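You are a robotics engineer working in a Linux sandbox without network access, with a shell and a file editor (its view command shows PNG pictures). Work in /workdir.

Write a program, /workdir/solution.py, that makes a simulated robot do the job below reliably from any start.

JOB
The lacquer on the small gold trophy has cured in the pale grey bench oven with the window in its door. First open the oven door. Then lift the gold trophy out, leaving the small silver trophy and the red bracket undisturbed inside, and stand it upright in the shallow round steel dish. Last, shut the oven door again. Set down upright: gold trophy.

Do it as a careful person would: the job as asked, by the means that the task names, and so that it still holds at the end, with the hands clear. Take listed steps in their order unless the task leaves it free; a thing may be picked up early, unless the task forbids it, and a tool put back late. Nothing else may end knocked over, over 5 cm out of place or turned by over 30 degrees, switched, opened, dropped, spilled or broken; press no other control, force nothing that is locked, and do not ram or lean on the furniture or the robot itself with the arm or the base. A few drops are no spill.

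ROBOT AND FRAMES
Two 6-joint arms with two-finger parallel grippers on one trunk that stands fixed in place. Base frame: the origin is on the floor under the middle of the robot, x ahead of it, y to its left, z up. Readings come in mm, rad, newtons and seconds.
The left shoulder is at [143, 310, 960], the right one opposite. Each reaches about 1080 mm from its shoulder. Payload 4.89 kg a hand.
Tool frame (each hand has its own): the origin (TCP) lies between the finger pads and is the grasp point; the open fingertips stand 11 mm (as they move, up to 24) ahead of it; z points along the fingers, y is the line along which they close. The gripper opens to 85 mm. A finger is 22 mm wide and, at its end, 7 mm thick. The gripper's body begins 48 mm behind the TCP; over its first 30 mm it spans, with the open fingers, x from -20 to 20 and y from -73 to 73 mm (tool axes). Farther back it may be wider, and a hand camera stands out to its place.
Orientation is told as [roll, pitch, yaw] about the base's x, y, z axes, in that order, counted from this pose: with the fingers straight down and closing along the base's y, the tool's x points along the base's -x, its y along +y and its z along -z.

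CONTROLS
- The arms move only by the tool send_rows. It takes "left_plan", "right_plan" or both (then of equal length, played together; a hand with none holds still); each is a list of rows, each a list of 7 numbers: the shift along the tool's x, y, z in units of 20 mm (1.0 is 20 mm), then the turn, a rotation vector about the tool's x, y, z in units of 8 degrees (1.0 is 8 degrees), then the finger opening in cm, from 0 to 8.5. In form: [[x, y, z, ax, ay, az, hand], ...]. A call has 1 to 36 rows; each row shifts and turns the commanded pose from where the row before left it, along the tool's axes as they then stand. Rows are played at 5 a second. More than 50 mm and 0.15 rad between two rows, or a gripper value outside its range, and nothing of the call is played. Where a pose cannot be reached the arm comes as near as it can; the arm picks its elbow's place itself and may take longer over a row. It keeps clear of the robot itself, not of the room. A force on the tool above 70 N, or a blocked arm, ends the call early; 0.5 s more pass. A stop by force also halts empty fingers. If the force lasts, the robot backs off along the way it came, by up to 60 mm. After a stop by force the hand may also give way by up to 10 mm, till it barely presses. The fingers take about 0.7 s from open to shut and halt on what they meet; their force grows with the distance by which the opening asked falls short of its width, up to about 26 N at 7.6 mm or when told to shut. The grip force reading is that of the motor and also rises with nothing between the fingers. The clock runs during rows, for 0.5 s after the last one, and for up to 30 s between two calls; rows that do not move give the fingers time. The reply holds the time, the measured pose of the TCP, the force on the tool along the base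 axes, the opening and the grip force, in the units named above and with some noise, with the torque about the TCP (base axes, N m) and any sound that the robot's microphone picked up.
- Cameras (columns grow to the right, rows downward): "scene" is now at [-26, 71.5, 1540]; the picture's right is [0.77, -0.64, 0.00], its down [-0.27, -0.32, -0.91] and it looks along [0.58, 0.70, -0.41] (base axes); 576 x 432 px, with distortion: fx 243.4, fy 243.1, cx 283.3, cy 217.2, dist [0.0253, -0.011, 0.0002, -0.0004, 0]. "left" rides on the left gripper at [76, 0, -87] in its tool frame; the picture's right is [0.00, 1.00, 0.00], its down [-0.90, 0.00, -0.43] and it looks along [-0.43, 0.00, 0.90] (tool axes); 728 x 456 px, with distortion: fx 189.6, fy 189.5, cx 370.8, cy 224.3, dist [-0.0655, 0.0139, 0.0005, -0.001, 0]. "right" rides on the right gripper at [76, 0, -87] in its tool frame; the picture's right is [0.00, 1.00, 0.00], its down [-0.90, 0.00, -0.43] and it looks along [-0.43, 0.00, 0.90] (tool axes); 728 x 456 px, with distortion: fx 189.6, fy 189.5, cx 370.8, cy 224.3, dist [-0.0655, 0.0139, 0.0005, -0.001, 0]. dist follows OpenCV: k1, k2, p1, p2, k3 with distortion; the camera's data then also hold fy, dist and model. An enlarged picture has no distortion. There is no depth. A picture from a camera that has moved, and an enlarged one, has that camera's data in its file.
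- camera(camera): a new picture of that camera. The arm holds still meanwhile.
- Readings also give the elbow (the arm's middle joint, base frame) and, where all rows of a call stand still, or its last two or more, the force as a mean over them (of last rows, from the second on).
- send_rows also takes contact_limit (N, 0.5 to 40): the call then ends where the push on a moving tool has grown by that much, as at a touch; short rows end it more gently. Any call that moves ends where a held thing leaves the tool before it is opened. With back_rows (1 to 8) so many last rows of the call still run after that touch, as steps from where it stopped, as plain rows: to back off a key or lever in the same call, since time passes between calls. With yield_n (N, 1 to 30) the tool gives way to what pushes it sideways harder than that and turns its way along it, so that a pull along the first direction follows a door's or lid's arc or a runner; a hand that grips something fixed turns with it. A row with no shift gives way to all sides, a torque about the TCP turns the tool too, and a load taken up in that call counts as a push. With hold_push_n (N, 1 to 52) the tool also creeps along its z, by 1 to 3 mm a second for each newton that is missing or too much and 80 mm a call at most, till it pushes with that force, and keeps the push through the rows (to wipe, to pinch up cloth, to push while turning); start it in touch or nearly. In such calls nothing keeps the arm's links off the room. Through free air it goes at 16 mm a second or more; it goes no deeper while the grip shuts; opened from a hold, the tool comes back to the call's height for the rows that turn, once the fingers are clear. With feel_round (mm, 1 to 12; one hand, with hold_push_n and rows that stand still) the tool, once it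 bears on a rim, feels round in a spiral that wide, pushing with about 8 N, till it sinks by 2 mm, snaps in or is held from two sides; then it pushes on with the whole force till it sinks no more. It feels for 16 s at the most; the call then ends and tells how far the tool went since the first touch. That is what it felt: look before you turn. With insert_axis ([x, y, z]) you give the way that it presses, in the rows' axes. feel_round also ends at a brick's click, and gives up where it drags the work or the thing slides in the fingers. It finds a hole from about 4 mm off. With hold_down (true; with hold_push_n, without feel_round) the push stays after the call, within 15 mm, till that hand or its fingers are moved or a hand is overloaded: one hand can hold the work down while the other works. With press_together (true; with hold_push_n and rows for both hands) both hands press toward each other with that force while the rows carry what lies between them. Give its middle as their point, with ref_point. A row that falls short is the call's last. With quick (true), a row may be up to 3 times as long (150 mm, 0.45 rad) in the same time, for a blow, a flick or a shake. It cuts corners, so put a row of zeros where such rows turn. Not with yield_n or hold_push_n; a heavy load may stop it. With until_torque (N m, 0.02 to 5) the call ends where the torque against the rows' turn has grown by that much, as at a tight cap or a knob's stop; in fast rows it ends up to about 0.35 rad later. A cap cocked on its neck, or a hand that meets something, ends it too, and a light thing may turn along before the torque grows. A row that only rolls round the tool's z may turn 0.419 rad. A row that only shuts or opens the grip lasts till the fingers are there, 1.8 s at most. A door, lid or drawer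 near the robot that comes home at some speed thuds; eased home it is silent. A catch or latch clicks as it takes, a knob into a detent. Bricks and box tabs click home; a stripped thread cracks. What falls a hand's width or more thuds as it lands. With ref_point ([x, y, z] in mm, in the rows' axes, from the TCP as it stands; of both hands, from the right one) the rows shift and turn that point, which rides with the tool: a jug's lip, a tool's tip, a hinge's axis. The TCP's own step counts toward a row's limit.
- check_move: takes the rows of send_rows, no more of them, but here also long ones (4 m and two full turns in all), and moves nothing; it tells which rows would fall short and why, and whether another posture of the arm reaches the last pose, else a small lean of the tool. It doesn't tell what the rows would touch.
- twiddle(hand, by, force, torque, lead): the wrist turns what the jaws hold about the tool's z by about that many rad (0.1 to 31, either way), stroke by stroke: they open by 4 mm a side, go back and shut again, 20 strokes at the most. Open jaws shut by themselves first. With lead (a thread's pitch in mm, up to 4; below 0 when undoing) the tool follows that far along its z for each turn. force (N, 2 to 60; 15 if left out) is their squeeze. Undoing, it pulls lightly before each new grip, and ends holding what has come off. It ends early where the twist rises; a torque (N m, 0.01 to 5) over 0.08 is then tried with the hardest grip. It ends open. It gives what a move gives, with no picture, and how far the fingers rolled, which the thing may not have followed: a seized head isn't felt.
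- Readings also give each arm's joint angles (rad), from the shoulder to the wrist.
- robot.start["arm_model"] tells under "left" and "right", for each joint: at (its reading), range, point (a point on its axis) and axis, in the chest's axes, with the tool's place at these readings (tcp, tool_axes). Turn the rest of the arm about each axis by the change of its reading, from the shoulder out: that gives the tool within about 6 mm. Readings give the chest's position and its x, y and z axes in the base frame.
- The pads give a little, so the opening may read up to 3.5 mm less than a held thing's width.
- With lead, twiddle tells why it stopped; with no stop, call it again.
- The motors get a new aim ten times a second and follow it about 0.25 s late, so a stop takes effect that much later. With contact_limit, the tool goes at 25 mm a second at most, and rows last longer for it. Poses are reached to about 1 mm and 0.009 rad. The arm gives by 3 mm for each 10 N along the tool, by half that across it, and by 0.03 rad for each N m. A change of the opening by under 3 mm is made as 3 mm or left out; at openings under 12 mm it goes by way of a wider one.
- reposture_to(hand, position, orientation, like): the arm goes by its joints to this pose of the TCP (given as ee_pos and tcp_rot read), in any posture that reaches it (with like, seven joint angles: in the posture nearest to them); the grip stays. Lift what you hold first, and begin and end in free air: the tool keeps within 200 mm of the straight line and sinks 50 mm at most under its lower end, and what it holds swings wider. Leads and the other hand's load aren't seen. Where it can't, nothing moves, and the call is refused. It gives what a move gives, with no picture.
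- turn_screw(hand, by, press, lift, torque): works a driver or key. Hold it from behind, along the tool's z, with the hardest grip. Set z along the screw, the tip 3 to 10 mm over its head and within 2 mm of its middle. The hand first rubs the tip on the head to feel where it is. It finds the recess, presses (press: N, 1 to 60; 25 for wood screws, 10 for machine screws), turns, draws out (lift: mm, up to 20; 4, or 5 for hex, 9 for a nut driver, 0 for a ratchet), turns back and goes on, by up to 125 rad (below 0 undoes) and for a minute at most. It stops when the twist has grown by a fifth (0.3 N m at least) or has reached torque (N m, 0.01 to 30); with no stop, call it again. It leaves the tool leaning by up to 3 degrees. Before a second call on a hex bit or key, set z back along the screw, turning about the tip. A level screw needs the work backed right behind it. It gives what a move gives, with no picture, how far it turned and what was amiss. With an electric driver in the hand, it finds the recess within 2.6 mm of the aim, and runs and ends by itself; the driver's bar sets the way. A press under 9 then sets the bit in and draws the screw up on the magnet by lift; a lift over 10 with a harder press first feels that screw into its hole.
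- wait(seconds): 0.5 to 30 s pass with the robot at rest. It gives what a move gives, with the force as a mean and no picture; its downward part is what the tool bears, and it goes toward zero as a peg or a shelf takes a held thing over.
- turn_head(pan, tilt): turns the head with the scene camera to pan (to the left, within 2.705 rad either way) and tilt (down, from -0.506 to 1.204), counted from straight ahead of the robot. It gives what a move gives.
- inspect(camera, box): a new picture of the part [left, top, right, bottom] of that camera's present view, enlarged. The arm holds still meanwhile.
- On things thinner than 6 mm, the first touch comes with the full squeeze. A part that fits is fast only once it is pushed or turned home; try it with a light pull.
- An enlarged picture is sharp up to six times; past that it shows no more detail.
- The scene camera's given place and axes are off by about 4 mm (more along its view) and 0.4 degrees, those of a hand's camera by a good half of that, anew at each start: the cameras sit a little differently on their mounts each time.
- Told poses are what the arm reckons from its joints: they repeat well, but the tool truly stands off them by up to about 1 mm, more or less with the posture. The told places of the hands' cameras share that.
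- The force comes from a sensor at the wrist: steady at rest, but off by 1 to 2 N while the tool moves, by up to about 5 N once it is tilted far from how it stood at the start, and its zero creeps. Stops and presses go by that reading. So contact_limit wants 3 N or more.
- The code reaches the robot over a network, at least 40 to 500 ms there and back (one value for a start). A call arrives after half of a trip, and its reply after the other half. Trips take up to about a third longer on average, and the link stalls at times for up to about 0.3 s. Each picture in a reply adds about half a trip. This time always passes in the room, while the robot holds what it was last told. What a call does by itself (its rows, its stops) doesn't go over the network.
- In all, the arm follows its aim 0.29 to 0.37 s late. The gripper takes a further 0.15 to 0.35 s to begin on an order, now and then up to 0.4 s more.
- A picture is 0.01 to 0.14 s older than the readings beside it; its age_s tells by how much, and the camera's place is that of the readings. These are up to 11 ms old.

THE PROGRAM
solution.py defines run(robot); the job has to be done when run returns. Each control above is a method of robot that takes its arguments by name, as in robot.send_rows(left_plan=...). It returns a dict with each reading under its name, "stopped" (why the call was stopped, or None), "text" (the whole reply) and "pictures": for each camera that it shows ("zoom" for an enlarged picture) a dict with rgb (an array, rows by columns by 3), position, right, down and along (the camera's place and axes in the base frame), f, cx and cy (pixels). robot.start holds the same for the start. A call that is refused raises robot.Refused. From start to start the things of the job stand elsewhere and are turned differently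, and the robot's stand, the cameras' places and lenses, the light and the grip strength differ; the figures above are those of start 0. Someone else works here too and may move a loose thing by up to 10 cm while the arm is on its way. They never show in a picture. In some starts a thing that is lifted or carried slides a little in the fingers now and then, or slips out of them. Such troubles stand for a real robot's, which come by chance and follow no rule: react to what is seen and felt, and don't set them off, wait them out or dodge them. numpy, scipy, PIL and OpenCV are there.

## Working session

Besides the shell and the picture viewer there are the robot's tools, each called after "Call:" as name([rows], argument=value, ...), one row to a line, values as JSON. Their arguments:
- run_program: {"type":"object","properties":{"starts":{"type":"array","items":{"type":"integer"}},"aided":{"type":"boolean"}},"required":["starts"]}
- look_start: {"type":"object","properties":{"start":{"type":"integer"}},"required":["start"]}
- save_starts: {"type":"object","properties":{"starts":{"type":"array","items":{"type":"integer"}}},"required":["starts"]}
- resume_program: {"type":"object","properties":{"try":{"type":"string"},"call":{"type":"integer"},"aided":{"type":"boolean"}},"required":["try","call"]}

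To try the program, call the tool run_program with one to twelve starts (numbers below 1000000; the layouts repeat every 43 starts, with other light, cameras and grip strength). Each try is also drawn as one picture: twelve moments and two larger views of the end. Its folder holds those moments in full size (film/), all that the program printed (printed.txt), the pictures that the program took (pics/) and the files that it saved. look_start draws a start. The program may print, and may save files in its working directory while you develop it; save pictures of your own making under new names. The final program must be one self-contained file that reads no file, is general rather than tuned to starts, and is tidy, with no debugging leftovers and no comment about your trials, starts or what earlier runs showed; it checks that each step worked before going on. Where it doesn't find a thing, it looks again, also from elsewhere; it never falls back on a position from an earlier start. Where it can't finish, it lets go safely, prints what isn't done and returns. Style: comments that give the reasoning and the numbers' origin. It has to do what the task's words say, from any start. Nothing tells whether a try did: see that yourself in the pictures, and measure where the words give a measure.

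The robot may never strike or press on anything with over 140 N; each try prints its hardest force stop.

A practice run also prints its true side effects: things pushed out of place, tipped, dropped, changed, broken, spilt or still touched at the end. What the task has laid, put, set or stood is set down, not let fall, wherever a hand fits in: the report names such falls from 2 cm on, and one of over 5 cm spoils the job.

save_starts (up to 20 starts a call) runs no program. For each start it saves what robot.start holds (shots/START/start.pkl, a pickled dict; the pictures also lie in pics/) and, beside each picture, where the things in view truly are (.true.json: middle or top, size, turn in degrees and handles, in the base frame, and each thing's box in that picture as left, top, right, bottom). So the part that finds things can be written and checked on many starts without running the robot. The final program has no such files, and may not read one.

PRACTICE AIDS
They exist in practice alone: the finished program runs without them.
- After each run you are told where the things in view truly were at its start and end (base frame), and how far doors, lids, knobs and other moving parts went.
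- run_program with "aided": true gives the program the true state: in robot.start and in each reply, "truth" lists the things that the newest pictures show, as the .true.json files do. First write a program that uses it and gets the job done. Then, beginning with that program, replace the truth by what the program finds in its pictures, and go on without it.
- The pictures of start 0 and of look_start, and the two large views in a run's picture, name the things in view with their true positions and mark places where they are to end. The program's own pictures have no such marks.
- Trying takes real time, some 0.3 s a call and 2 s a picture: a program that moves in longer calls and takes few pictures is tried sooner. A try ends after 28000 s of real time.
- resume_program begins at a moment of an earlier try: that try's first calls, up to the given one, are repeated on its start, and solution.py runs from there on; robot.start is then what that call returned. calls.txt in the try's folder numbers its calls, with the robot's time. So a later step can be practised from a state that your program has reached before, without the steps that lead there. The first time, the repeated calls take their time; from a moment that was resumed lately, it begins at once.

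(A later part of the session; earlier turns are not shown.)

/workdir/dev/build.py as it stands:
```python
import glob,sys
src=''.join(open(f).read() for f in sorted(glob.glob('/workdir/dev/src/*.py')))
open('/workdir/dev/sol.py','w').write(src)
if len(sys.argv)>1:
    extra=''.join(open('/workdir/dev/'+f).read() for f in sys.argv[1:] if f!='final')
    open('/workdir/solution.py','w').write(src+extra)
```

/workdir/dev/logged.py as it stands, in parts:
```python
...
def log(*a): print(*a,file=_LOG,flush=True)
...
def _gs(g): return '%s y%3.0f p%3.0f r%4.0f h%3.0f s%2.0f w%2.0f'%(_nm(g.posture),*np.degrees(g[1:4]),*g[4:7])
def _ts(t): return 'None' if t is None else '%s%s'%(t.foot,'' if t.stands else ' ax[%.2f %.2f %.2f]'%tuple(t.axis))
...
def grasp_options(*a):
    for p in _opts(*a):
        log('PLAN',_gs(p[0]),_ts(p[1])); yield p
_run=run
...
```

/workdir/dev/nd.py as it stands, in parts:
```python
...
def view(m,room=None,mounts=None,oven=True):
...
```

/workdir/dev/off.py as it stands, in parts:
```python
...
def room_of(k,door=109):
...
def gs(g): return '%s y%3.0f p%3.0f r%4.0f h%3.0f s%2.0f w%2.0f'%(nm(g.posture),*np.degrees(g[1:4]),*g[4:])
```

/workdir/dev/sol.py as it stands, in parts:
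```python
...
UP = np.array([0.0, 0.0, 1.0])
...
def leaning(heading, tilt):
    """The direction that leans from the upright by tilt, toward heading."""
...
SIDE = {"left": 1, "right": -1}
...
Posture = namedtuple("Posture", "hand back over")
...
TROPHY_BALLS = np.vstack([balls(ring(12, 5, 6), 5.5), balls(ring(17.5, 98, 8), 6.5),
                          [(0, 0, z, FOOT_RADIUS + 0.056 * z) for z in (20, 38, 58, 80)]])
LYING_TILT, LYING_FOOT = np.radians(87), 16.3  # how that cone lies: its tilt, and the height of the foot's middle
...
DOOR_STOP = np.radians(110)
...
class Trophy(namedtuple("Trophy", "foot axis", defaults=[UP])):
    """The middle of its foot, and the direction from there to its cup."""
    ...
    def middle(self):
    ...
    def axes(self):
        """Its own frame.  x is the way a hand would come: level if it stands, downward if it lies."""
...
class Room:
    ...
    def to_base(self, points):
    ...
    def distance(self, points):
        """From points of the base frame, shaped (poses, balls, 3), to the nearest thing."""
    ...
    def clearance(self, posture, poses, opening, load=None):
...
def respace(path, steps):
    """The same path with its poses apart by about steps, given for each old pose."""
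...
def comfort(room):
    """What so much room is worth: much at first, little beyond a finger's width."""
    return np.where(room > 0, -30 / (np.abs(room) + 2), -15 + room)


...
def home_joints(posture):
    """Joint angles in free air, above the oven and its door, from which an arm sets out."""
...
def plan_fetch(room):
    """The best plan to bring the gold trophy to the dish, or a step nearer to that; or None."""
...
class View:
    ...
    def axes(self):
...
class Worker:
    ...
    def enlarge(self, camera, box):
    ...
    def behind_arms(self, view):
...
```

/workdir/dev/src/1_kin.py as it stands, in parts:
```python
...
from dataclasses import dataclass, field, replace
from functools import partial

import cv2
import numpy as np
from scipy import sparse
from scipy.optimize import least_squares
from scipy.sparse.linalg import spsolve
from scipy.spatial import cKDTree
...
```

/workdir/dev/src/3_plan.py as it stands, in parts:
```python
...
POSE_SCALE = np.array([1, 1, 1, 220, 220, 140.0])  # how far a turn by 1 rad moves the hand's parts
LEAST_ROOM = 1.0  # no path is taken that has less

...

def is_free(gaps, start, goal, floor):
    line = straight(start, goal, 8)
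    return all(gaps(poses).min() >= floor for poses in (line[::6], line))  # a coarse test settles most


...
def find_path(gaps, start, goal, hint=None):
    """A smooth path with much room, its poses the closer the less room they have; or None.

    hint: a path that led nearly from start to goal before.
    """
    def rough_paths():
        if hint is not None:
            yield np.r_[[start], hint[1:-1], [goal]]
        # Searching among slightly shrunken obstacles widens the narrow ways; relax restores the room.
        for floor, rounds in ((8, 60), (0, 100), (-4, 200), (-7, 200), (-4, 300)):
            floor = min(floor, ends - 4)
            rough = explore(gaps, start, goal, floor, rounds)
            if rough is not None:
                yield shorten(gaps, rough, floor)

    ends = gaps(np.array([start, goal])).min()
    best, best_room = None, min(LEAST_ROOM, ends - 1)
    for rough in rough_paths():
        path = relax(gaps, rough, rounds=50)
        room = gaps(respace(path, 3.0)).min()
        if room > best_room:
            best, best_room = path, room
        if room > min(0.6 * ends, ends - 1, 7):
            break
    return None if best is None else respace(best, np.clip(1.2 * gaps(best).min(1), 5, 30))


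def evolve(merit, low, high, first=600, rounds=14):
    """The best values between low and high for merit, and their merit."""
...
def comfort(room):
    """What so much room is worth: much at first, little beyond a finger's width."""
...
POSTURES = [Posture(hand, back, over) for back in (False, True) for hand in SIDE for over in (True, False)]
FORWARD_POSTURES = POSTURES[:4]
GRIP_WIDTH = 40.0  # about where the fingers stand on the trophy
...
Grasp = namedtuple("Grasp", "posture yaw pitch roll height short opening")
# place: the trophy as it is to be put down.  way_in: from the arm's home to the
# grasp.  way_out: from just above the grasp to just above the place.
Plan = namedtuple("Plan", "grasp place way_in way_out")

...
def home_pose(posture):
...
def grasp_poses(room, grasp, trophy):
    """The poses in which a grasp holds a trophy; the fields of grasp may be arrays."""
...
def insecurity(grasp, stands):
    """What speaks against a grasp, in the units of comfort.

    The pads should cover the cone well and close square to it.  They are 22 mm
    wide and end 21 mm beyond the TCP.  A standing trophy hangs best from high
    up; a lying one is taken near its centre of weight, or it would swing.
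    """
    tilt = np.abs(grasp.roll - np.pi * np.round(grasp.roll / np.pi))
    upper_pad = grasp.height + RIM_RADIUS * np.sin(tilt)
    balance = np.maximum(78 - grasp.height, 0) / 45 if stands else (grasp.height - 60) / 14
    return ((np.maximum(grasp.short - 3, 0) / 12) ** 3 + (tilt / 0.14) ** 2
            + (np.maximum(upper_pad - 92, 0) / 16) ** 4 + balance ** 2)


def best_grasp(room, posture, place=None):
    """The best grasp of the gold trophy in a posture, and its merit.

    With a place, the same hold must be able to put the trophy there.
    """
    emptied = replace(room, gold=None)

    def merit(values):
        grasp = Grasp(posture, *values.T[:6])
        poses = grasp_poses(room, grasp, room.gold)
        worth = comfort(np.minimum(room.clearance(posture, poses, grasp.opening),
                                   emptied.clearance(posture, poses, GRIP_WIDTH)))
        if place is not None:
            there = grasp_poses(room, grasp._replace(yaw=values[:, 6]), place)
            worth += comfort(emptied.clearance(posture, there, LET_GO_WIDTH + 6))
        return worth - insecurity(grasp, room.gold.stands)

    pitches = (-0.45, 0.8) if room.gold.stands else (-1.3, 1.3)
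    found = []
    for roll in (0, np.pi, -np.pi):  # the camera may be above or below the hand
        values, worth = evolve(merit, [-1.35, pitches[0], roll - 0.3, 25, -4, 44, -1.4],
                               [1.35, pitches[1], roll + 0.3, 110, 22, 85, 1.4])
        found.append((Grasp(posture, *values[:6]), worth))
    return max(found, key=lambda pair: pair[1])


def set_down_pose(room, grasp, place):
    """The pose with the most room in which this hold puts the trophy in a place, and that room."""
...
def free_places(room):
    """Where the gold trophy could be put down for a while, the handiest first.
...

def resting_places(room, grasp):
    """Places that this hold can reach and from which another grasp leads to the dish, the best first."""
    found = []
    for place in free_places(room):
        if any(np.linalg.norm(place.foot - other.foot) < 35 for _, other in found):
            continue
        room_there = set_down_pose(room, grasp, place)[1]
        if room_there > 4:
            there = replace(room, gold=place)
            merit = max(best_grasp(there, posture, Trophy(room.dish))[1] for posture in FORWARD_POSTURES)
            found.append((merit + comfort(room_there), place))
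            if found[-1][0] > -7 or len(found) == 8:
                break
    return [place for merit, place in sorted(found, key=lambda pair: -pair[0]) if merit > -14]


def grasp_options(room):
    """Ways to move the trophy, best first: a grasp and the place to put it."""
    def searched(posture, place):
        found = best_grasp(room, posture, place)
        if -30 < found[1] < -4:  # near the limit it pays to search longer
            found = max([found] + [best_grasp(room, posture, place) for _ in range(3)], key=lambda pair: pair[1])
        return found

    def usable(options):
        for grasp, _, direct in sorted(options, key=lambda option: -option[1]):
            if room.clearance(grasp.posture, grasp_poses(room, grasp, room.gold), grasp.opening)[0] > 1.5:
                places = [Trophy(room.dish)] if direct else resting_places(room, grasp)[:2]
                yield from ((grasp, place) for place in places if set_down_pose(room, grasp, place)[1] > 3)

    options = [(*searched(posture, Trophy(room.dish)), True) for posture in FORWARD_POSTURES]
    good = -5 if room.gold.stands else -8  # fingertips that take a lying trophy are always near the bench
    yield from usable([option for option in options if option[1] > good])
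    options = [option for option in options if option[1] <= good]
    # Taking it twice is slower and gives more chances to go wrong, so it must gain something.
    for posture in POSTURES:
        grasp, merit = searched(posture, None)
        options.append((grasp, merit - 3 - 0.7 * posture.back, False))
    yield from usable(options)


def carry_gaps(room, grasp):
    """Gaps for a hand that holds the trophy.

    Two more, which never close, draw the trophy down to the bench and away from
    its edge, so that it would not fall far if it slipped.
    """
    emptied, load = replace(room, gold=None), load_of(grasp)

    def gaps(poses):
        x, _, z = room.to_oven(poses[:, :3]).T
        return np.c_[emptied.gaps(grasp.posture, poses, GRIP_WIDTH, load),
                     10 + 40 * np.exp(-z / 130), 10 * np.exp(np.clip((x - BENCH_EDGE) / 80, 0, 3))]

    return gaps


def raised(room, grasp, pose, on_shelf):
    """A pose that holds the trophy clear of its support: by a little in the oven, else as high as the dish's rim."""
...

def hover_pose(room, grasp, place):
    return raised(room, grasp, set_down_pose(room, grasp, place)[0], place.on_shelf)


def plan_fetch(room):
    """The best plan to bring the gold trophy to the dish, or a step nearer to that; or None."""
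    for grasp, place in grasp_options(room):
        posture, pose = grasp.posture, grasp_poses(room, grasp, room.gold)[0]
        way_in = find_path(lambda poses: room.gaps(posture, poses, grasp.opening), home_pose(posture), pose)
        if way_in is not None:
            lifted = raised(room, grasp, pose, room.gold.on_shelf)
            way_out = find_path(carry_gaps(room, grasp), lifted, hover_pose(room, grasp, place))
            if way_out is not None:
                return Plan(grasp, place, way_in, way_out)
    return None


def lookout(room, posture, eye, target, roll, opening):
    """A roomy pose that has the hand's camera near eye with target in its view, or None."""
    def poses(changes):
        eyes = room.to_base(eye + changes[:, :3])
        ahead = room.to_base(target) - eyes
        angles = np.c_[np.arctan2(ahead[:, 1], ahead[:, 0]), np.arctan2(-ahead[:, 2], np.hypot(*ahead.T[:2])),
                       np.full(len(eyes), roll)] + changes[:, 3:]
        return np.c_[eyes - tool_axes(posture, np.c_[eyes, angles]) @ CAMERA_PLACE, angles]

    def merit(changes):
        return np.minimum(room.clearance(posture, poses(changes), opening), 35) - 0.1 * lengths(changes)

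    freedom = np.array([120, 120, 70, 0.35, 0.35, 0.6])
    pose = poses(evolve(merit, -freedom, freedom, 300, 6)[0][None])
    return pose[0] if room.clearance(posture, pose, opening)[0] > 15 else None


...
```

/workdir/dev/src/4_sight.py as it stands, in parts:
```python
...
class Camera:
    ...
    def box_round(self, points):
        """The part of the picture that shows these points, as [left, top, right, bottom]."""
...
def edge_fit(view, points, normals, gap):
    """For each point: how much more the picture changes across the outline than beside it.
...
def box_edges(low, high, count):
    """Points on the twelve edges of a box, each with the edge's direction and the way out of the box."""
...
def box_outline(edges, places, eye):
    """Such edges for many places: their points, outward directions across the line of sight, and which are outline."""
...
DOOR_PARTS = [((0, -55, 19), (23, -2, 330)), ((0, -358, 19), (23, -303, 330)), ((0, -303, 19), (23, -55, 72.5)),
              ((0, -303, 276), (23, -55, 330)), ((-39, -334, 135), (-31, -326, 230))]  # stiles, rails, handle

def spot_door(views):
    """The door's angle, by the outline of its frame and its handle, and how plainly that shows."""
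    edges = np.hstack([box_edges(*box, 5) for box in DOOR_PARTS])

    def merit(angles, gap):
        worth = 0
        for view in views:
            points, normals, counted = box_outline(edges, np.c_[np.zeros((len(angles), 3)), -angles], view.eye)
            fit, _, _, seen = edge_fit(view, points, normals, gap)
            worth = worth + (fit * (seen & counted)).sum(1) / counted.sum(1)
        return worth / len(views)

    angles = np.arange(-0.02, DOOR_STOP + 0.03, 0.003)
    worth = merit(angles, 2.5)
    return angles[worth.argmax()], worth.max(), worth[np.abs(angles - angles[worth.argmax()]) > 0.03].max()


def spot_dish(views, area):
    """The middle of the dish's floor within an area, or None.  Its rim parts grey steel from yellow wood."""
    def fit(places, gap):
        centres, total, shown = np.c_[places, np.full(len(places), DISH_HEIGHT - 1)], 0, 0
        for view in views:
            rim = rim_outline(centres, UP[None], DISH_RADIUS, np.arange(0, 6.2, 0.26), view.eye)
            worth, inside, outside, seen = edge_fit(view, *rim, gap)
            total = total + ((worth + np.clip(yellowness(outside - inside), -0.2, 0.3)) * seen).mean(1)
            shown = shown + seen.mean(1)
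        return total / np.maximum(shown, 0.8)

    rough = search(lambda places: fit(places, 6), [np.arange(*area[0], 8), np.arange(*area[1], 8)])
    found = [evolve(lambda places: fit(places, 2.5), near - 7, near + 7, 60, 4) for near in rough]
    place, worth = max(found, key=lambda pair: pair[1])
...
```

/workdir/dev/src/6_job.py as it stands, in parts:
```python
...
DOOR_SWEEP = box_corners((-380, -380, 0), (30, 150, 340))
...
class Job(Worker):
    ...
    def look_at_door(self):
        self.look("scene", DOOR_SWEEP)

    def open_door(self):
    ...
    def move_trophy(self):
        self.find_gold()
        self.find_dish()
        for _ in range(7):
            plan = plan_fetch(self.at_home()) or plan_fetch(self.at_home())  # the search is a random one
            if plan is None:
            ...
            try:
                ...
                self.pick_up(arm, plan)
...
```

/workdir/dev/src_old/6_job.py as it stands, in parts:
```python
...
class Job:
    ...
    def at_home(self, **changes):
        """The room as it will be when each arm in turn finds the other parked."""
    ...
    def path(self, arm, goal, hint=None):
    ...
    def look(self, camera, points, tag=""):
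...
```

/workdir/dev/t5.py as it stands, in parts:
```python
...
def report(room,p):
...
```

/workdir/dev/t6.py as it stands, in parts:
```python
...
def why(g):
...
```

View /workdir/dev/v.png

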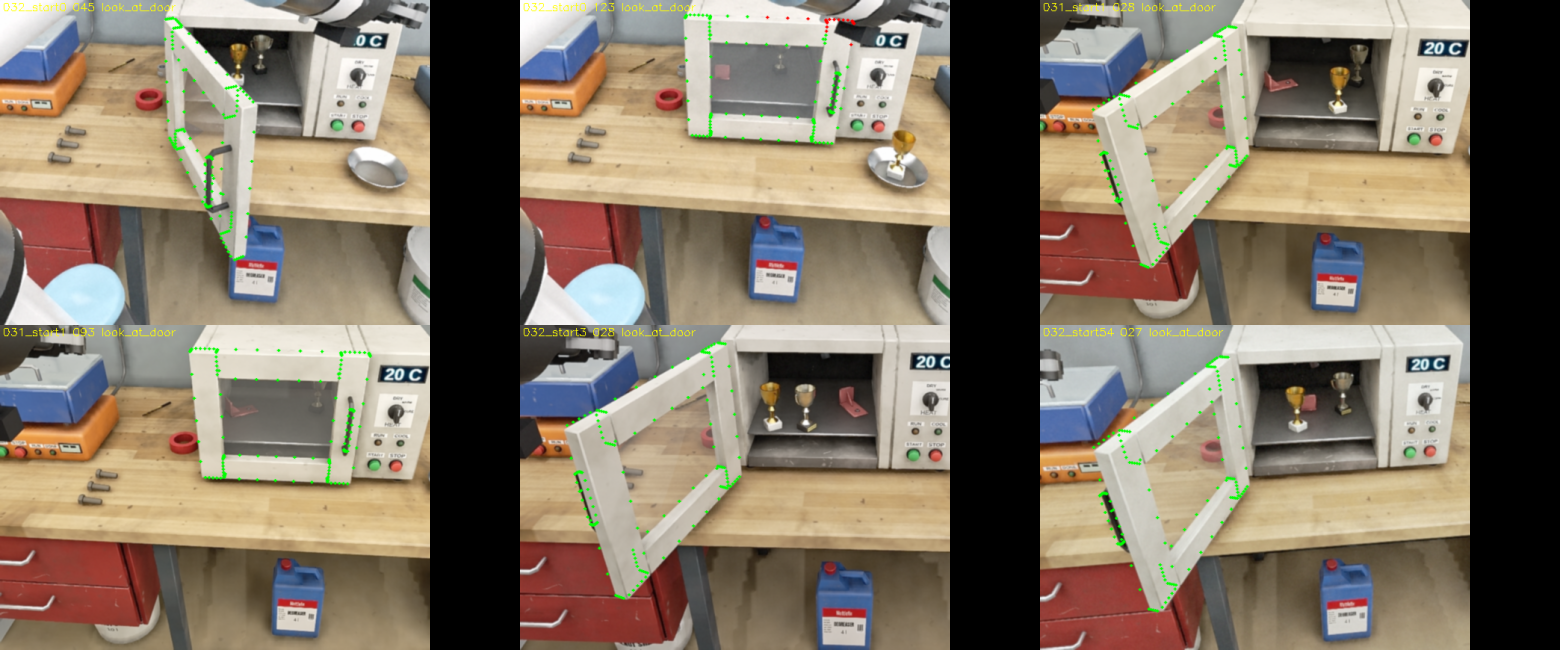

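```bash
cd /workdir/dev; python3 - <<'EOF'
import re
p='src/4_sight.py'; s=open(p).read()
a=s.index('def spot_door(views):'); b=s.index('def spot_dish(')
s=s[:a]+'''def spot_door(view):
    """The door's angle to about 0.02, by the outline of its frame and its handle; None if it is mostly hidden."""
    edges = np.hstack([box_edges(*box, 5) for box in DOOR_PARTS])
    angles = np.arange(0, DOOR_STOP, 0.003)
    points, normals, counted = box_outline(edges, np.c_[np.zeros((len(angles), 3)), -angles], view.eye)
    fit, _, _, seen = edge_fit(view, points, normals, 2.5)
    worth = (fit * (seen & counted)).sum(1) / counted.sum(1)
    return angles[worth.argmax()] if worth.max() > 0.11 else None  # in full view it is worth 0.15, clutter 0.08


'''+s[b:]
open(p,'w').write(s)
p='src/6_job.py'; s=open(p).read()
s=s.replace('''        self.look("scene", DOOR_SWEEP)
''','''        """The hand knows best where it left the door, unless the head sees that it did not stay there."""
        seen = spot_door(self.behind_arms(self.enlarge("scene", self.body.box_round("scene", self.room.to_base(DOOR_SWEEP)))))
        if seen is not None and abs(seen - self.room.door) > 0.025:
            self.room.door = seen
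''')
open(p,'w').write(s)
p='src/3_plan.py'; s=open(p).read()
s=s.replace('''    up; a lying one is taken near its centre of weight, or it would swing.
''','''    up; a lying one is taken deep and near its centre of weight, or it would swing.
''').replace('''(np.maximum(grasp.short - 3, 0) / 12) ** 3''','''(np.maximum(grasp.short - 3, 0) / (12 if stands else 6)) ** 3''')
open(p,'w').write(s)
EOF
python3 build.py; cat t6.py; python3 - <<'EOF'
import sys; sys.path.insert(0,'/workdir/dev')
from off import *
for k in range(33):
    r=room_of(k); print(k,r.origin[:2],'%.0f'%np.degrees(r.yaw),'gold',r.gold.foot[:2].round(),'silver',r.silver.foot[:2].round(),'br',None if r.bracket is None else r.bracket.round(1),'dish',r.dish[:2].round(),'gold base',r.to_base(r.gold.foot)[:2].round())
EOF
```

```text
from off import *
# table: best grasp per posture, with the limiting parts
def names():
    n=['f']*36+['m']*12+['cam']*8+['ring']*8+['fl']*3+['w3']*3+['w3e']*8
    n+=['sh']*3+['up']*5+['upE']*3+['elb']*3+['fore']*4+['w1']*3+['w12']*2+['w2']*3+['w2e']*8
    return n
N=names()
def why(g):
    o=np.argsort(g)[:4]; n=len(g)
    def f(i):
        if i<len(N): return N[i]
        if i>=n-9: return ['reach','rad','q0','q1','q2','q3','q4','q5','sing'][i-(n-9)]
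        return 'self'
    return ' '.join('%s%.0f'%(f(i),g[i]) for i in o)
if __name__=='__main__':
  for k in map(int,sys.argv[1:]):
    room=room_of(k); print('==',k,room.origin,room.gold.foot,room.silver.foot,room.bracket)
    for P in POSTURES:
        g,w=max((best_grasp(room,P) for _ in range(3)),key=lambda p:p[1])
        G=room.gaps(P,grasp_poses(room,g,room.gold),g.opening)[0]
        if G.min()>-14: print('  ',gs(g),'c%5.1f m%6.1f'%(G.min(),w),why(G),flush=True)
0 [419. 716.] 45 gold [ 141. -168.] silver [ 204. -232.] br [187. -74.  -0.] dish [ -71. -480.] gold base [637. 697.]
1 [803. 210.] 0 gold [  81. -230.] silver [ 218. -280.] br [196. -80.  -1.] dish [  20. -605.] gold base [884. -20.]
2 [753. 260.] 0 gold [237. -63.] silver [ 110. -255.] br [ 98.  -85.    2.8] dish [ -72. -475.] gold base [990. 197.]
3 [853. 260.] 0 gold [ 74. -86.] silver [  69. -165.] br [ 169.  -275.    -2.7] dish [ -96. -652.] gold base [927. 174.]
4 [803. 210.] 0 gold [180. -93.] silver [  64. -129.] br [ 238.  -211.     2.2] dish [ -75. -495.] gold base [983. 117.]
5 [853. 260.] 0 gold [ 88. -93.] silver [ 168. -239.] br [  84.  -225.    -0.1] dish [ 109. -625.] gold base [941. 167.]
6 [853. 260.] 0 gold [184. -81.] silver [ 176. -203.] br [ 257. -242.    1.] dish [   0. -638.] gold base [1037.  179.]
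7 [753. 160.] 0 gold [  66. -210.] silver [203. -97.] br [112. -97.  -3.] dish [ -42. -419.] gold base [819. -50.]
8 [753. 210.] 0 gold [ 76. -53.] silver [  81. -141.] br [ 185.  -172.     2.3] dish [  15. -675.] gold base [829. 157.]
9 [853. 260.] 0 gold [ 136. -102.] silver [ 255. -181.] br [ 103.  -191.     2.7] dish [ -49. -588.] gold base [989. 158.]
10 [753. 210.] 0 gold [ 230. -295.] silver [ 133. -259.] br [ 153.  -151.     0.6] dish [-100. -482.] gold base [983. -85.]
11 [853. 160.] 0 gold [ 107. -142.] silver [ 183. -262.] br [ 242.  -173.    -0.1] dish [ -25. -709.] gold base [960.  18.]
12 [703. 210.] 0 gold [ 79. -64.] silver [ 171. -291.] br [ 123.  -155.    -0.2] dish [ 106. -587.] gold base [782. 146.]
13 [853. 460.] 0 gold [ 167. -237.] silver [  83. -161.] br [222.  -86.    1.9] dish [-100. -577.] gold base [1020.  223.]
14 [753. 260.] 0 gold [ 204. -138.] silver [ 144. -290.] br [ 122.  -152.     1.3] dish [  78. -586.] gold base [957. 122.]
15 [753. 160.] 0 gold [253. -71.] silver [ 103. -245.] br [ 222.  -281.     2.4] dish [ -38. -495.] gold base [1006.   89.]
16 [803. 160.] 0 gold [ 68. -53.] silver [ 140. -245.] br [ 228.  -138.    -0.1] dish [ -97. -543.] gold base [871. 107.]
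17 [753. 360.] 0 gold [ 139. -182.] silver [ 240. -255.] br [ 194.  -108.    -0.1] dish [ -32. -699.] gold base [892. 178.]
18 [803. 110.] 0 gold [ 119. -302.] silver [  81. -121.] br [ 186.  -182.    -1.6] dish [ -86. -465.] gold base [ 922. -192.]
19 [803. 160.] 0 gold [ 224. -252.] silver [ 111. -172.] br [ 96.  -76.    0.9] dish [ -40. -751.] gold base [1027.  -92.]
20 [803. 210.] 0 gold [ 254. -158.] silver [ 235. -277.] br [136.  -97.   -1.3] dish [-101. -444.] gold base [1057.   52.]
21 [853. 260.] 0 gold [ 235. -255.] silver [ 110. -193.] br [ 85.  -72.    1.6] dish [-102. -390.] gold base [1088.    5.]
22 [803. 160.] 0 gold [ 243. -156.] silver [ 175. -288.] br [ 146.  -135.     2.8] dish [ -63. -453.] gold base [1046.    4.]
23 [753. 210.] 0 gold [ 221. -154.] silver [ 161. -243.] br None dish [  90. -648.] gold base [974.  56.]
24 [803. 210.] 0 gold [ 229. -216.] silver [ 234. -291.] br [ 123.  -266.     1.6] dish [  -4. -589.] gold base [1032.   -6.]
25 [803. 210.] 0 gold [ 207. -244.] silver [ 111. -228.] br [ 118.  -137.     2.8] dish [ -90. -410.] gold base [1010.  -34.]
26 [1070.   76.] -45 gold [162. -59.] silver [ 178. -294.] br [ 226. -207.    1.] dish [  96. -593.] gold base [1143.  -80.]
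27 [803. 160.] 0 gold [ 68. -81.] silver [ 216. -234.] br [ 127.  -244.    -1.2] dish [ -78. -723.] gold base [871.  79.]
28 [753. 160.] 0 gold [ 229. -124.] silver [ 135. -144.] br [ 212.  -219.     3.1] dish [-111. -414.] gold base [982.  36.]
29 [803. 210.] 0 gold [188. -96.] silver [ 171. -255.] br [  89.  -107.     3.1] dish [ -73. -620.] gold base [991. 114.]
30 [803. 260.] 0 gold [ 211. -232.] silver [  92. -203.] br [249. -92.   2.] dish [ -93. -605.] gold base [1014.   28.]
31 [803. 260.] 0 gold [ 80. -98.] silver [ 209. -244.] br [206.  -89.   -1.2] dish [ -10. -738.] gold base [883. 162.]
32 [753. 210.] 0 gold [ 86. -81.] silver [  78. -155.] br [ 141.  -217.    -0.1] dish [ -50. -678.] gold base [839. 129.]
```

```bash
cd /workdir/dev; ulimit -v 1400000; (python3 t6.py 2 10 > a.txt &  python3 t6.py 21 26 > b.txt; wait); cat a.txt b.txt
```

```text
== 2 [753. 260. 900.] [237. -63.  96.] [ 110. -255.   96.] [ 98.   -85.     2.79]
   L o y 42 p -9 r   1 h 77 s21 w51 c -2.5 m -20.7 w3-2 w3-2 w1-2 w3-2
   L u y 53 p 26 r 179 h 43 s15 w46 c -7.3 m -23.8 w3e-7 w1-7 self-7 self-7
== 10 [753. 210. 900.] [ 230. -295.   96.] [ 133. -259.   96.] [ 153.   -151.      0.65]
   L u y-13 p 12 r  -3 h 99 s14 w48 c-12.0 m -28.0 elb-12 ring-12 f-12 ring-12
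   RBu y-42 p 10 r  -3 h110 s17 w71 c  3.2 m  -9.4 ring3 m3 w33 m3
== 21 [853. 260. 900.] [ 235. -255.   96.] [ 110. -193.   96.] [ 85.   -72.     1.64]
== 26 [1070.   76.  900.] [162. -59.  96.] [ 178. -294.   96.] [ 226.   -207.      0.96]
```

```bash
cd /workdir/dev; ulimit -v 1400000; sed -i 's/\[1.35, pitches\[1\], roll + 0.3, 110, 22, 85, 1.4\]/[1.35, pitches[1], roll + 0.3, 110, 31, 85, 1.4]/' src/3_plan.py; python3 build.py; cat > t9.py <<'EOF'
from t6 import *
# the roomiest grasp regardless of how secure, for several limits of short
for k in map(int,sys.argv[1:]):
    room=room_of(k); em=replace(room,gold=None); print('==',k)
    for P in POSTURES:
      for smax in (22,27,32):
        def merit(v):
            g=Grasp(P,*v.T[:6]); ps=grasp_poses(room,g,room.gold)
            return np.minimum(room.clearance(P,ps,g.opening),em.clearance(P,ps,GRIP_WIDTH))
        v,w=max((evolve(merit,[-1.35,-0.6,r-0.5,10,0,40],[1.35,0.9,r+0.5,110,smax,85],1500,24) for r in (0,np.pi,-np.pi,0,np.pi,-np.pi)),key=lambda p:p[1])
        g=Grasp(P,*v); G=room.gaps(P,grasp_poses(room,g,room.gold),g.opening)[0]
        if w<-22: break
        print('  ',gs(g),'c%5.1f'%w,why(G),flush=True)
EOF
(python3 t9.py 2 10 > a.txt &  python3 t9.py 21 > b.txt; wait); cat a.txt b.txt
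```

```text
== 2
   L o y 41 p -8 r   2 h 76 s22 w42 c -1.7 w3-2 w1-2 m-1 f-0
   L o y 41 p -7 r  14 h 72 s27 w60 c  1.0 w31 m1 w11 self1
   L o y 41 p -8 r   9 h 78 s32 w42 c  2.2 w32 w12 m2 f2
   L u y 55 p 21 r 206 h 61 s22 w46 c -5.3 w3-5 w3e-5 w1-5 f-4
   L u y 55 p 20 r  24 h 63 s25 w45 c -4.8 w3-5 w3e-5 w1-5 f-5
   L u y 54 p 19 r  29 h 66 s29 w85 c -5.2 fl-5 w3e-5 self-5 w3e-5
== 10
   L o y-17 p  2 r  -4 h 37 s13 w40 c-18.8 elb-19 fl-19 m-19 ring-18
   L o y-17 p  2 r  -8 h 37 s13 w75 c-18.7 elb-19 m-19 fl-19 ring-18
   L o y-17 p  3 r  -2 h 35 s13 w64 c-18.6 elb-19 fl-19 m-19 ring-18
   L u y-12 p  9 r  29 h108 s22 w46 c -7.7 elb-8 f-7 ring-7 f-7
   L u y-12 p 11 r  29 h107 s26 w49 c -7.4 elb-7 f-7 f-7 f-6
   L u y-12 p  8 r  29 h109 s32 w44 c -6.4 m-6 elb-6 f-6 f-5
   R u y-43 p 21 r-153 h 20 s22 w82 c-17.8 m-18 reach-18 w1-18 self-16
   R u y-38 p 14 r -17 h 82 s27 w60 c-14.1 w1-14 reach-14 m-14 m-14
   R u y-38 p 13 r 151 h 84 s32 w61 c-10.1 reach-10 w1-10 m-8 q5-8
   RBo y-48 p -6 r -29 h110 s22 w43 c -7.6 m-8 sing-7 f-7 m-7
   RBo y-49 p-10 r -27 h110 s27 w43 c -5.8 m-6 f-6 m-6 fl-6
   RBo y-14 p  4 r-180 h110 s32 w40 c -5.9 f-6 m-6 m-6 f-6
   RBu y-43 p 10 r  -8 h110 s22 w55 c  4.6 m5 f5 w35 w3e5
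   RBu y-43 p 10 r -12 h110 s26 w58 c  5.5 sing6 w36 m6 cam6
   RBu y-41 p  9 r -14 h110 s32 w58 c  6.5 cam7 w37 sing7 m7
== 21
   LBu y-11 p 18 r-159 h 10 s22 w82 c-20.3 fl-20 reach-20 ring-16 ring-15
   LBu y -8 p 19 r 158 h 10 s27 w72 c-11.7 fl-12 reach-12 m-12 ring-11
   LBu y -5 p 20 r-151 h 11 s32 w43 c -6.3 ring-6 m-6 reach-6 f-6
```

```bash
cd /workdir/dev; ulimit -v 1400000; python3 - <<'EOF'
p='src/3_plan.py'; s=open(p).read()
s=s.replace("-15 + room)","-15 + 7.5 * room)")
open(p,'w').write(s)
EOF
python3 build.py; cat > t10.py <<'EOF'
from t6 import *
import sol, t5
_fp=sol.find_path
def fp(gaps,a,b,*r):
    t=time.time(); p=_fp(gaps,a,b,*r); print('    path ends',gaps(np.array([a,b])).min(1),None if p is None else gaps(respace(p,3.)).min().round(1),'%.0fs'%(time.time()-t),flush=True); return p
sol.find_path=fp
_go=sol.grasp_options
def go(room):
    for g,pl in _go(room):
        print('  option',gs(g),pl.foot,why(room.gaps(g.posture,grasp_poses(room,g,room.gold),g.opening)[0]),flush=True); yield g,pl
sol.grasp_options=go
_rp=sol.resting_places
def rp(room,g):
    r=_rp(room,g); print('  rest',gs(g),[p.foot for p in r],flush=True); return r
sol.resting_places=rp
for k in map(int,sys.argv[1:]):
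    room=room_of(k,64 if k==0 else 109); room.parked={h:home_joints(Posture(h,False,False)) for h in SIDE}
    t0=time.time(); p=plan_fetch(room)
    print(k,'NO' if p is None else t5.report(room,p),'%.0fs'%(time.time()-t0),flush=True)
EOF
(python3 t10.py 2 2 > a.txt &  python3 t10.py 10 10 > b.txt; wait); cat a.txt b.txt
```

```text
2 NO 11s
2 NO 13s
  rest RBu y-41 p 10 r  -3 h110 s17 w69 [array([  60., -270.,   96.])]
  option RBu y-41 p 10 r  -3 h110 s17 w69 [  60. -270.   96.] m3 ring3 w33 m3
    path ends [110.1    3.23] 3.2 4s
    path ends [3.97 9.02] None 3s
10 NO 19s
  rest RBu y-42 p 11 r  -2 h110 s16 w73 [array([  60., -270.,   96.])]
  option RBu y-42 p 11 r  -2 h110 s16 w73 [  60. -270.   96.] cam3 ring3 w33 w3e3
    path ends [110.1    2.83] 2.8 3s
    path ends [3.81 9.05] None 4s
10 NO 19s
```

```bash
cd /workdir/dev; ulimit -v 1400000; python3 - <<'EOF'
p='src/3_plan.py'; s=open(p).read()
a=s.index('def resting_places(room, grasp):'); b=s.index('def carry_gaps(')
s=s[:a]+'''def resting_places(room, grasp):
    """Places that this hold can reach and from which another grasp leads to the dish, the good ones first."""
    tested, poor = [room.gold], []
    for place in free_places(room):
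        if any(np.linalg.norm(place.foot - other.foot) < 45 for other in tested):
            continue
        room_there = set_down_pose(room, grasp, place)[1]
        if room_there > 3:
            tested.append(place)
            there = replace(room, gold=place)
            merit = comfort(room_there) + max(best_grasp(there, posture, Trophy(room.dish))[1] for posture in FORWARD_POSTURES)
            if merit > -7:
                yield place
            elif merit > -20:
                poor.append((merit, place))
    yield from (place for _, place in sorted(poor, key=lambda pair: -pair[0]))


def grasp_options(room):
    """Ways to move the trophy, best first: a grasp and the places to which it could bring it."""
    def searched(posture, place):
        found = best_grasp(room, posture, place)
        if -60 < found[1] < -4:  # near the limit it pays to search longer
            found = max([found] + [best_grasp(room, posture, place) for _ in range(3)], key=lambda pair: pair[1])
        return found

    def usable(options):
        for grasp, _, direct in sorted(options, key=lambda option: -option[1]):
            if room.clearance(grasp.posture, grasp_poses(room, grasp, room.gold), grasp.opening)[0] > LEAST_ROOM:
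                if not direct:
                    yield grasp, resting_places(room, grasp)
                elif set_down_pose(room, grasp, dish)[1] > 3:
                    yield grasp, [dish]

    dish = Trophy(room.dish)
    options = [(*searched(posture, dish), True) for posture in FORWARD_POSTURES]
    good = -5 if room.gold.stands else -9  # fingertips that take a lying trophy are always near the bench
    yield from usable([option for option in options if option[1] > good])
    options = [option for option in options if option[1] <= good]
    # Taking it twice is slower and gives more chances to go wrong, so it must gain something.
    for posture in POSTURES:
        grasp, merit = searched(posture, None)
        options.append((grasp, merit - 3 - 0.7 * posture.back, False))
    yield from usable(options)


'''+s[b:]
a=s.index('def hover_pose('); b=s.index('def lookout(')
s=s[:a]+'''def plan_fetch(room):
    """The best plan to bring the gold trophy to the dish, or a step nearer to that; or None."""
    for grasp, places in grasp_options(room):
        posture, pose = grasp.posture, grasp_poses(room, grasp, room.gold)[0]
        way_in = find_path(lambda poses: room.gaps(posture, poses, grasp.opening), home_pose(posture), pose)
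        if way_in is None:
            continue
        lifted = raised(room, grasp, pose, room.gold.on_shelf)
        for place in islice(places, 6):
            hover = raised(room, grasp, set_down_pose(room, grasp, place)[0], place.on_shelf)
            way_out = find_path(carry_gaps(room, grasp), lifted, hover)
            if way_out is not None:
                return Plan(grasp, place, way_in, way_out)
    return None


'''+s[b:]
s=s.replace("LEAST_ROOM = 1.0  # no path is taken that has less","LEAST_ROOM = 0.3  # no path is taken that has less")
open(p,'w').write(s)
p='src/1_kin.py'; s=open(p).read()
s=s.replace("from functools import partial\n","from functools import partial\nfrom itertools import islice\n").replace("from scipy.optimize import least_squares\n","")
open(p,'w').write(s)
s=open('t10.py').read()
s=s.replace("pl.foot,why","why")
a=s.index('_rp=sol'); b=s.index('for k in map')
s=s[:a]+'''_rp=sol.resting_places
def rp(room,g):
    for p in _rp(room,g): print('   rest',p.foot,p.axis,flush=True); yield p
sol.resting_places=rp
'''+s[b:]
open('t10.py','w').write(s)
s=open('logged.py').read()
s=s.replace("log('PLAN',_gs(p[0]),_ts(p[1])); yield p","log('OPTION',_gs(p[0])); yield p\n_wrap('plan_fetch',lambda r,*a:('PLAN',r and _gs(r.grasp),r and _ts(r.place)))")
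open('logged.py','w').write(s)
EOF
grep -n least_squares src/*.py; python3 build.py; (python3 t10.py 2 2 > a.txt &  python3 t10.py 10 10 > b.txt; wait); cat a.txt b.txt
```

```text
  option L o y 41 p -8 r   5 h 79 s28 w50 w11 w31 m1 w2e2
    path ends [68.46  0.67] 0.7 3s
   rest [  60. -170.   96.] [0. 0. 1.]
    path ends [2.6  9.01] 2.6 2s
2 L o y 41 p -8 r   5 h 79 s28 w50 end 0.7 in 0.7 out 2.6 (array([  60., -170.,   96.]), array([0., 0., 1.])) len 420 xmin 59 zmean 0 zmax 166 22s
  option L o y 41 p -7 r  13 h 74 s27 w61 w11 w31 w2e1 m1
    path ends [68.46  1.22] 1.2 1s
   rest [  60. -170.   96.] [0. 0. 1.]
    path ends [2.36 9.04] 2.4 0s
2 L o y 41 p -7 r  13 h 74 s27 w61 end 1.2 in 1.2 out 2.4 (array([  60., -170.,   96.]), array([0., 0., 1.])) len 711 xmin 58 zmean 0 zmax 167 20s
  option RBu y-41 p 10 r  -3 h110 s17 w69 m3 ring3 w33 m3
    path ends [110.1    3.23] 3.2 4s
   rest [  60. -270.   96.] [0. 0. 1.]
    path ends [4.26 9.06] 0.8 5s
10 RBu y-41 p 10 r  -3 h110 s17 w69 end 3.2 in 3.2 out 0.8 (array([  60., -270.,   96.]), array([0., 0., 1.])) len 591 xmin 53 zmean 0 zmax 125 23s
  option RBu y-45 p 10 r  -6 h110 s12 w66 ring3 m3 w3e4 sing4
    path ends [110.1    3.17] 3.2 6s
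   rest [  60. -270.   96.] [0. 0. 1.]
    path ends [2.51 9.17] 0.4 4s
10 RBu y-45 p 10 r  -6 h110 s12 w66 end 3.2 in 3.2 out 0.4 (array([  60., -270.,   96.]), array([0., 0., 1.])) len 462 xmin 55 zmean 0 zmax 124 25s
```

```bash
cd /workdir/dev; ulimit -v 1400000; python3 - <<'EOF'
p='src/3_plan.py'; s=open(p).read()
a=s.index('def plan_fetch('); b=s.index('def lookout(')
s=s[:a]+'''def plans(room):
    """Plans to bring the gold trophy to the dish, or a step nearer to that."""
    for grasp, places in grasp_options(room):
        gaps_in, gaps_out = partial(room.gaps, grasp.posture, opening=grasp.opening), carry_gaps(room, grasp)
        pose = grasp_poses(room, grasp, room.gold)[0]
        way_in = find_path(gaps_in, home_pose(grasp.posture), pose)
        if way_in is None:
            continue
        lifted = raised(room, grasp, pose, room.gold.on_shelf)
        for place in islice(places, 6):
            hover = raised(room, grasp, set_down_pose(room, grasp, place)[0], place.on_shelf)
            way_out = find_path(gaps_out, lifted, hover)
            if way_out is not None:
                room_in, room_out = least_room(gaps_in, way_in), least_room(gaps_out, way_out)
                yield Plan(grasp, place, way_in, way_out, min(room_in, room_out))
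                if room_out > room_in:  # then another place would gain nothing
                    break


def plan_fetch(room):
    """The first plan with more room than the pictures are off, else the roomiest; None if there is none."""
    narrow = []
    for _ in range(2):  # the search is a random one, so it may do better a second time
        for plan in plans(room):
            if plan.room > 2.5:
                return plan
            narrow.append(plan)
    return max(narrow, key=lambda plan: plan.room, default=None)


'''+s[b:]
s=s.replace('''def is_free(''','''def least_room(gaps, path):
    return gaps(respace(path, 3.0)).min()


def is_free(''').replace("room = gaps(respace(path, 3.0)).min()","room = least_room(gaps, path)")
s=s.replace('''grasp.  way_out: from just above the grasp to just above the place.
Plan = namedtuple("Plan", "grasp place way_in way_out")''','''grasp.  way_out: from just above the grasp to just above the place.  room: the
# least on either way.
Plan = namedtuple("Plan", "grasp place way_in way_out room")''')
open(p,'w').write(s)
p='src/6_job.py'; s=open(p).read()
s=s.replace("plan_fetch(self.at_home()) or plan_fetch(self.at_home())  # the search is a random one","plan_fetch(self.at_home())")
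open(p,'w').write(s)
EOF
python3 build.py; (python3 t5.py 10 10 2 4 4 28 25 30 0 14 > a.txt &  python3 t5.py 6 8 15 16 18 19 20 22 23 24 29 13 21 > b.txt; wait); cat a.txt b.txt | sed 's/array//g; s/, (\[0., 0., 1.\])//'
```

```text
10 RBu y-41 p 10 r  -3 h110 s17 w69 end 3.2 in 3.2 out 2.6 (([ -70., -380.,    0.])) len 1134 xmin -74 zmean 75 zmax 125 35s
10 RBu y-42 p 11 r  -2 h110 s16 w74 end 2.9 in 2.9 out 3.5 (([220., -90.,  96.])) len 849 xmin 209 zmean 0 zmax 131 65s
2 L o y 41 p -7 r   8 h 77 s30 w44 end 1.4 in 1.4 out 3.7 (([  60., -170.,   96.])) len 633 xmin 60 zmean 0 zmax 167 104s
4 RBu y 47 p 12 r   2 h106 s 7 w69 end 6.8 in 4.4 out 3.7 (([  60., -250.,   96.])) len 1227 xmin 32 zmean 0 zmax 131 38s
4 RBu y 47 p 12 r   2 h105 s 9 w59 end 6.6 in 3.6 out 6.1 (([  60., -250.,   96.])) len 990 xmin 13 zmean 0 zmax 174 52s
28 R u y-10 p 13 r  -1 h109 s 8 w56 end 4.5 in 4.5 out 3.4 dish len 696 xmin -111 zmean 84 zmax 135 19s
25 L u y  5 p 16 r  -0 h106 s17 w58 end 4.7 in 4.7 out 4.8 dish len 1311 xmin -90 zmean 85 zmax 175 24s
30 L u y 14 p 15 r  -1 h103 s11 w84 end 6.8 in 6.8 out 6.6 dish len 1005 xmin -93 zmean 73 zmax 169 12s
0 L o y  2 p 28 r 180 h 91 s 9 w80 end 6.7 in 5.4 out 3.5 dish len 1140 xmin -90 zmean 87 zmax 134 7s
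14 R u y -2 p 23 r   2 h 72 s14 w81 end 11.6 in 11.6 out 9.0 dish len 840 xmin -73 zmean 76 zmax 168 13s
6 L u y 35 p 14 r 181 h 65 s20 w57 end 6.8 in 6.8 out 6.6 (([  60., -130.,   96.])) len 258 xmin 60 zmean 0 zmax 139 21s
8 R u y 52 p 22 r  -6 h100 s22 w50 end 3.3 in 3.3 out 4.3 dish len 831 xmin -85 zmean 71 zmax 131 26s
15 RBo y 24 p-13 r   2 h 99 s16 w53 end 3.8 in 3.8 out 5.6 (([ 220., -110.,   96.])) len 216 xmin 221 zmean 0 zmax 125 55s
16 R u y 63 p 13 r 179 h 61 s18 w85 end 5.9 in 5.9 out 5.7 dish len 609 xmin -97 zmean 80 zmax 131 28s
18 R u y-49 p 32 r   0 h 54 s18 w48 end 3.6 in 3.6 out 5.2 dish len 675 xmin -86 zmean 87 zmax 143 24s
19 RBu y-15 p 13 r  -1 h109 s-4 w85 end 4.4 in 4.4 out 3.6 (([  60., -270.,   96.])) len 744 xmin 13 zmean 0 zmax 139 32s
20 RBu y 23 p 17 r-176 h 45 s21 w68 end 12.2 in 12.2 out 9.0 (([  60., -270.,   96.])) len 729 xmin 10 zmean 140 zmax 156 21s
22 RBu y 17 p 13 r  -1 h 90 s-0 w80 end 17.2 in 10.3 out 8.3 (([  60., -270.,   96.])) len 813 xmin -66 zmean 127 zmax 134 34s
23 R u y-11 p 24 r  -0 h 59 s 7 w64 end 10.8 in 10.8 out 8.9 dish len 939 xmin -78 zmean 79 zmax 142 12s
24 RBu y -9 p 19 r   2 h 73 s 9 w66 end 11.6 in 11.3 out 9.0 (([  60., -210.,   96.])) len 558 xmin 10 zmean 130 zmax 138 29s
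29 RBu y 39 p 12 r   0 h 94 s 3 w85 end 20.2 in 13.7 out 9.0 (([  60., -270.,   96.])) len 714 xmin -51 zmean 124 zmax 136 40s
13 L u y -7 p 20 r   3 h101 s 1 w84 end 11.6 in 11.6 out 7.2 dish len 798 xmin -100 zmean 76 zmax 144 9s
21 NO 14s
```

```bash
cd /workdir/dev; ulimit -v 1400000; cat > t11.py <<'EOF'
from t6 import *
import t5
rng=np.random.default_rng(int(sys.argv[1]))
def lying(room):
    while True:
        mid=np.array([rng.uniform(-170,60),rng.uniform(min(room.dish[1]-60,-450),-60),0]); ax=leaning(rng.uniform(0,6.28),LYING_TILT)
        t=Trophy(mid+LYING_FOOT*UP-52*ax*(1,1,0),ax); B=t.foot+TROPHY_BALLS[:,:3]@t.axes.T
        d=replace(room,gold=None).distance(room.to_base(B+3*UP)[None])[0]-TROPHY_BALLS[:,3]
        if d.min()>0: return t
for _ in range(int(sys.argv[2])):
    k=int(rng.choice([k for k in range(33) if k not in(21,26)]))
    room=room_of(k,64 if k==0 else 109); room.parked={h:home_joints(Posture(h,False,False)) for h in SIDE}
    room.gold=lying(room); t0=time.time(); p=plan_fetch(room)
    print(k,room.gold.middle[:2].round(),'%4.0f'%np.degrees(np.arctan2(*room.gold.axis[1::-1])),'dish',room.dish[:2].round(),'NO' if p is None else '%s room %.1f %s'%(gs(p.grasp),p.room,'dish' if p.place.foot is room.dish else ('stand' if p.place.stands else 'LAY')),'%.0fs'%(time.time()-t0),flush=True)
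EOF
(timeout 560 python3 t11.py 1 16 > a.txt &  timeout 560 python3 t11.py 2 16 > b.txt; wait); cat a.txt b.txt
```

```text
14 [ -98. -398.]  -62 dish [  78. -586.] R u y -5 p 27 r  -1 h 66 s 9 w67 room 9.6 dish 11s
15 [ -76. -283.]   10 dish [ -38. -495.] R u y  1 p  9 r 182 h 65 s 9 w68 room 6.4 dish 10s
28 [-100. -286.]   48 dish [-111. -414.] R u y  4 p  4 r  -0 h 63 s 9 w84 room 16.1 dish 15s
24 [ -46. -486.]   58 dish [  -4. -589.] R u y  1 p  4 r 176 h 60 s10 w54 room -6.4 dish 419s
9 [-161. -337.]  165 dish [ -49. -588.] R u y -2 p 15 r 181 h 68 s 8 w76 room 10.2 dish 16s
32 [-156. -303.]  -53 dish [ -50. -678.] R u y -5 p  6 r 180 h 66 s 9 w60 room 9.1 dish 16s
6 [-110. -162.] -177 dish [   0. -638.] R u y -0 p 74 r-180 h 64 s 7 w81 room 7.0 dish 11s
18 [ -52. -175.]   53 dish [ -86. -465.] R u y  5 p  9 r 180 h 65 s 9 w58 room 8.3 dish 11s
16 [ -13. -176.]   69 dish [ -97. -543.] R u y -6 p  6 r 180 h 58 s11 w49 room 3.5 dish 28s
27 [  15. -645.]   29 dish [ -78. -723.] R u y  3 p  8 r 180 h 66 s 9 w64 room 8.5 dish 10s
27 [-101. -194.]   33 dish [ -78. -723.] R u y  3 p  8 r 180 h 65 s 9 w81 room 15.0 dish 11s
8 [ -32. -243.]   68 dish [  15. -675.] R u y  4 p  7 r 176 h 55 s 9 w60 room 4.9 dish 10s
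29 [-107. -272.] -158 dish [ -73. -620.] R u y -2 p 74 r-180 h 66 s 7 w78 room 7.4 dish 15s
1 [-135. -403.] -119 dish [  20. -605.] R u y -5 p 74 r   0 h 65 s 7 w84 room 4.9 dish 10s
31 [-24. -84.] -114 dish [ -10. -738.] L u y -5 p 61 r  -0 h 66 s 8 w71 room 4.4 stand 117s
13 [ -52. -123.]  -81 dish [-100. -577.] L u y -6 p 14 r 180 h 64 s 9 w71 room 5.5 dish 14s
32 [-145. -667.]   73 dish [ -50. -678.] R o y-11 p  4 r  -1 h 71 s11 w80 room 3.6 dish 26s
9 [ -34. -141.]  158 dish [ -49. -588.] L u y-15 p  3 r-180 h 66 s12 w75 room 3.1 LAY 139s
15 [ -29. -144.]  179 dish [ -38. -495.] R u y  0 p  9 r 180 h 65 s 9 w66 room 5.0 dish 13s
29 [ -34. -205.]  147 dish [ -73. -620.] R u y  3 p  8 r 180 h 65 s 9 w77 room 12.3 dish 13s
11 [-130. -641.] -143 dish [ -25. -709.] R u y -4 p 74 r 180 h 65 s 7 w85 room 8.0 dish 11s
6 [-144. -685.]  -60 dish [   0. -638.] R u y -5 p 11 r 179 h 64 s 9 w63 room 9.9 dish 37s
11 [ -66. -423.] -137 dish [ -25. -709.] R u y -4 p  7 r 180 h 66 s 9 w76 room 13.6 dish 11s
3 [ -54. -101.]  -90 dish [ -96. -652.] L u y -6 p 27 r-180 h 64 s 9 w79 room 5.9 dish 18s
1 [-118. -248.] -160 dish [  20. -605.] R u y -2 p 74 r 180 h 64 s 7 w83 room 7.1 dish 10s
17 [-160. -552.]  -26 dish [ -32. -699.] R u y -3 p  9 r 180 h 65 s 9 w63 room 9.9 dish 13s
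```

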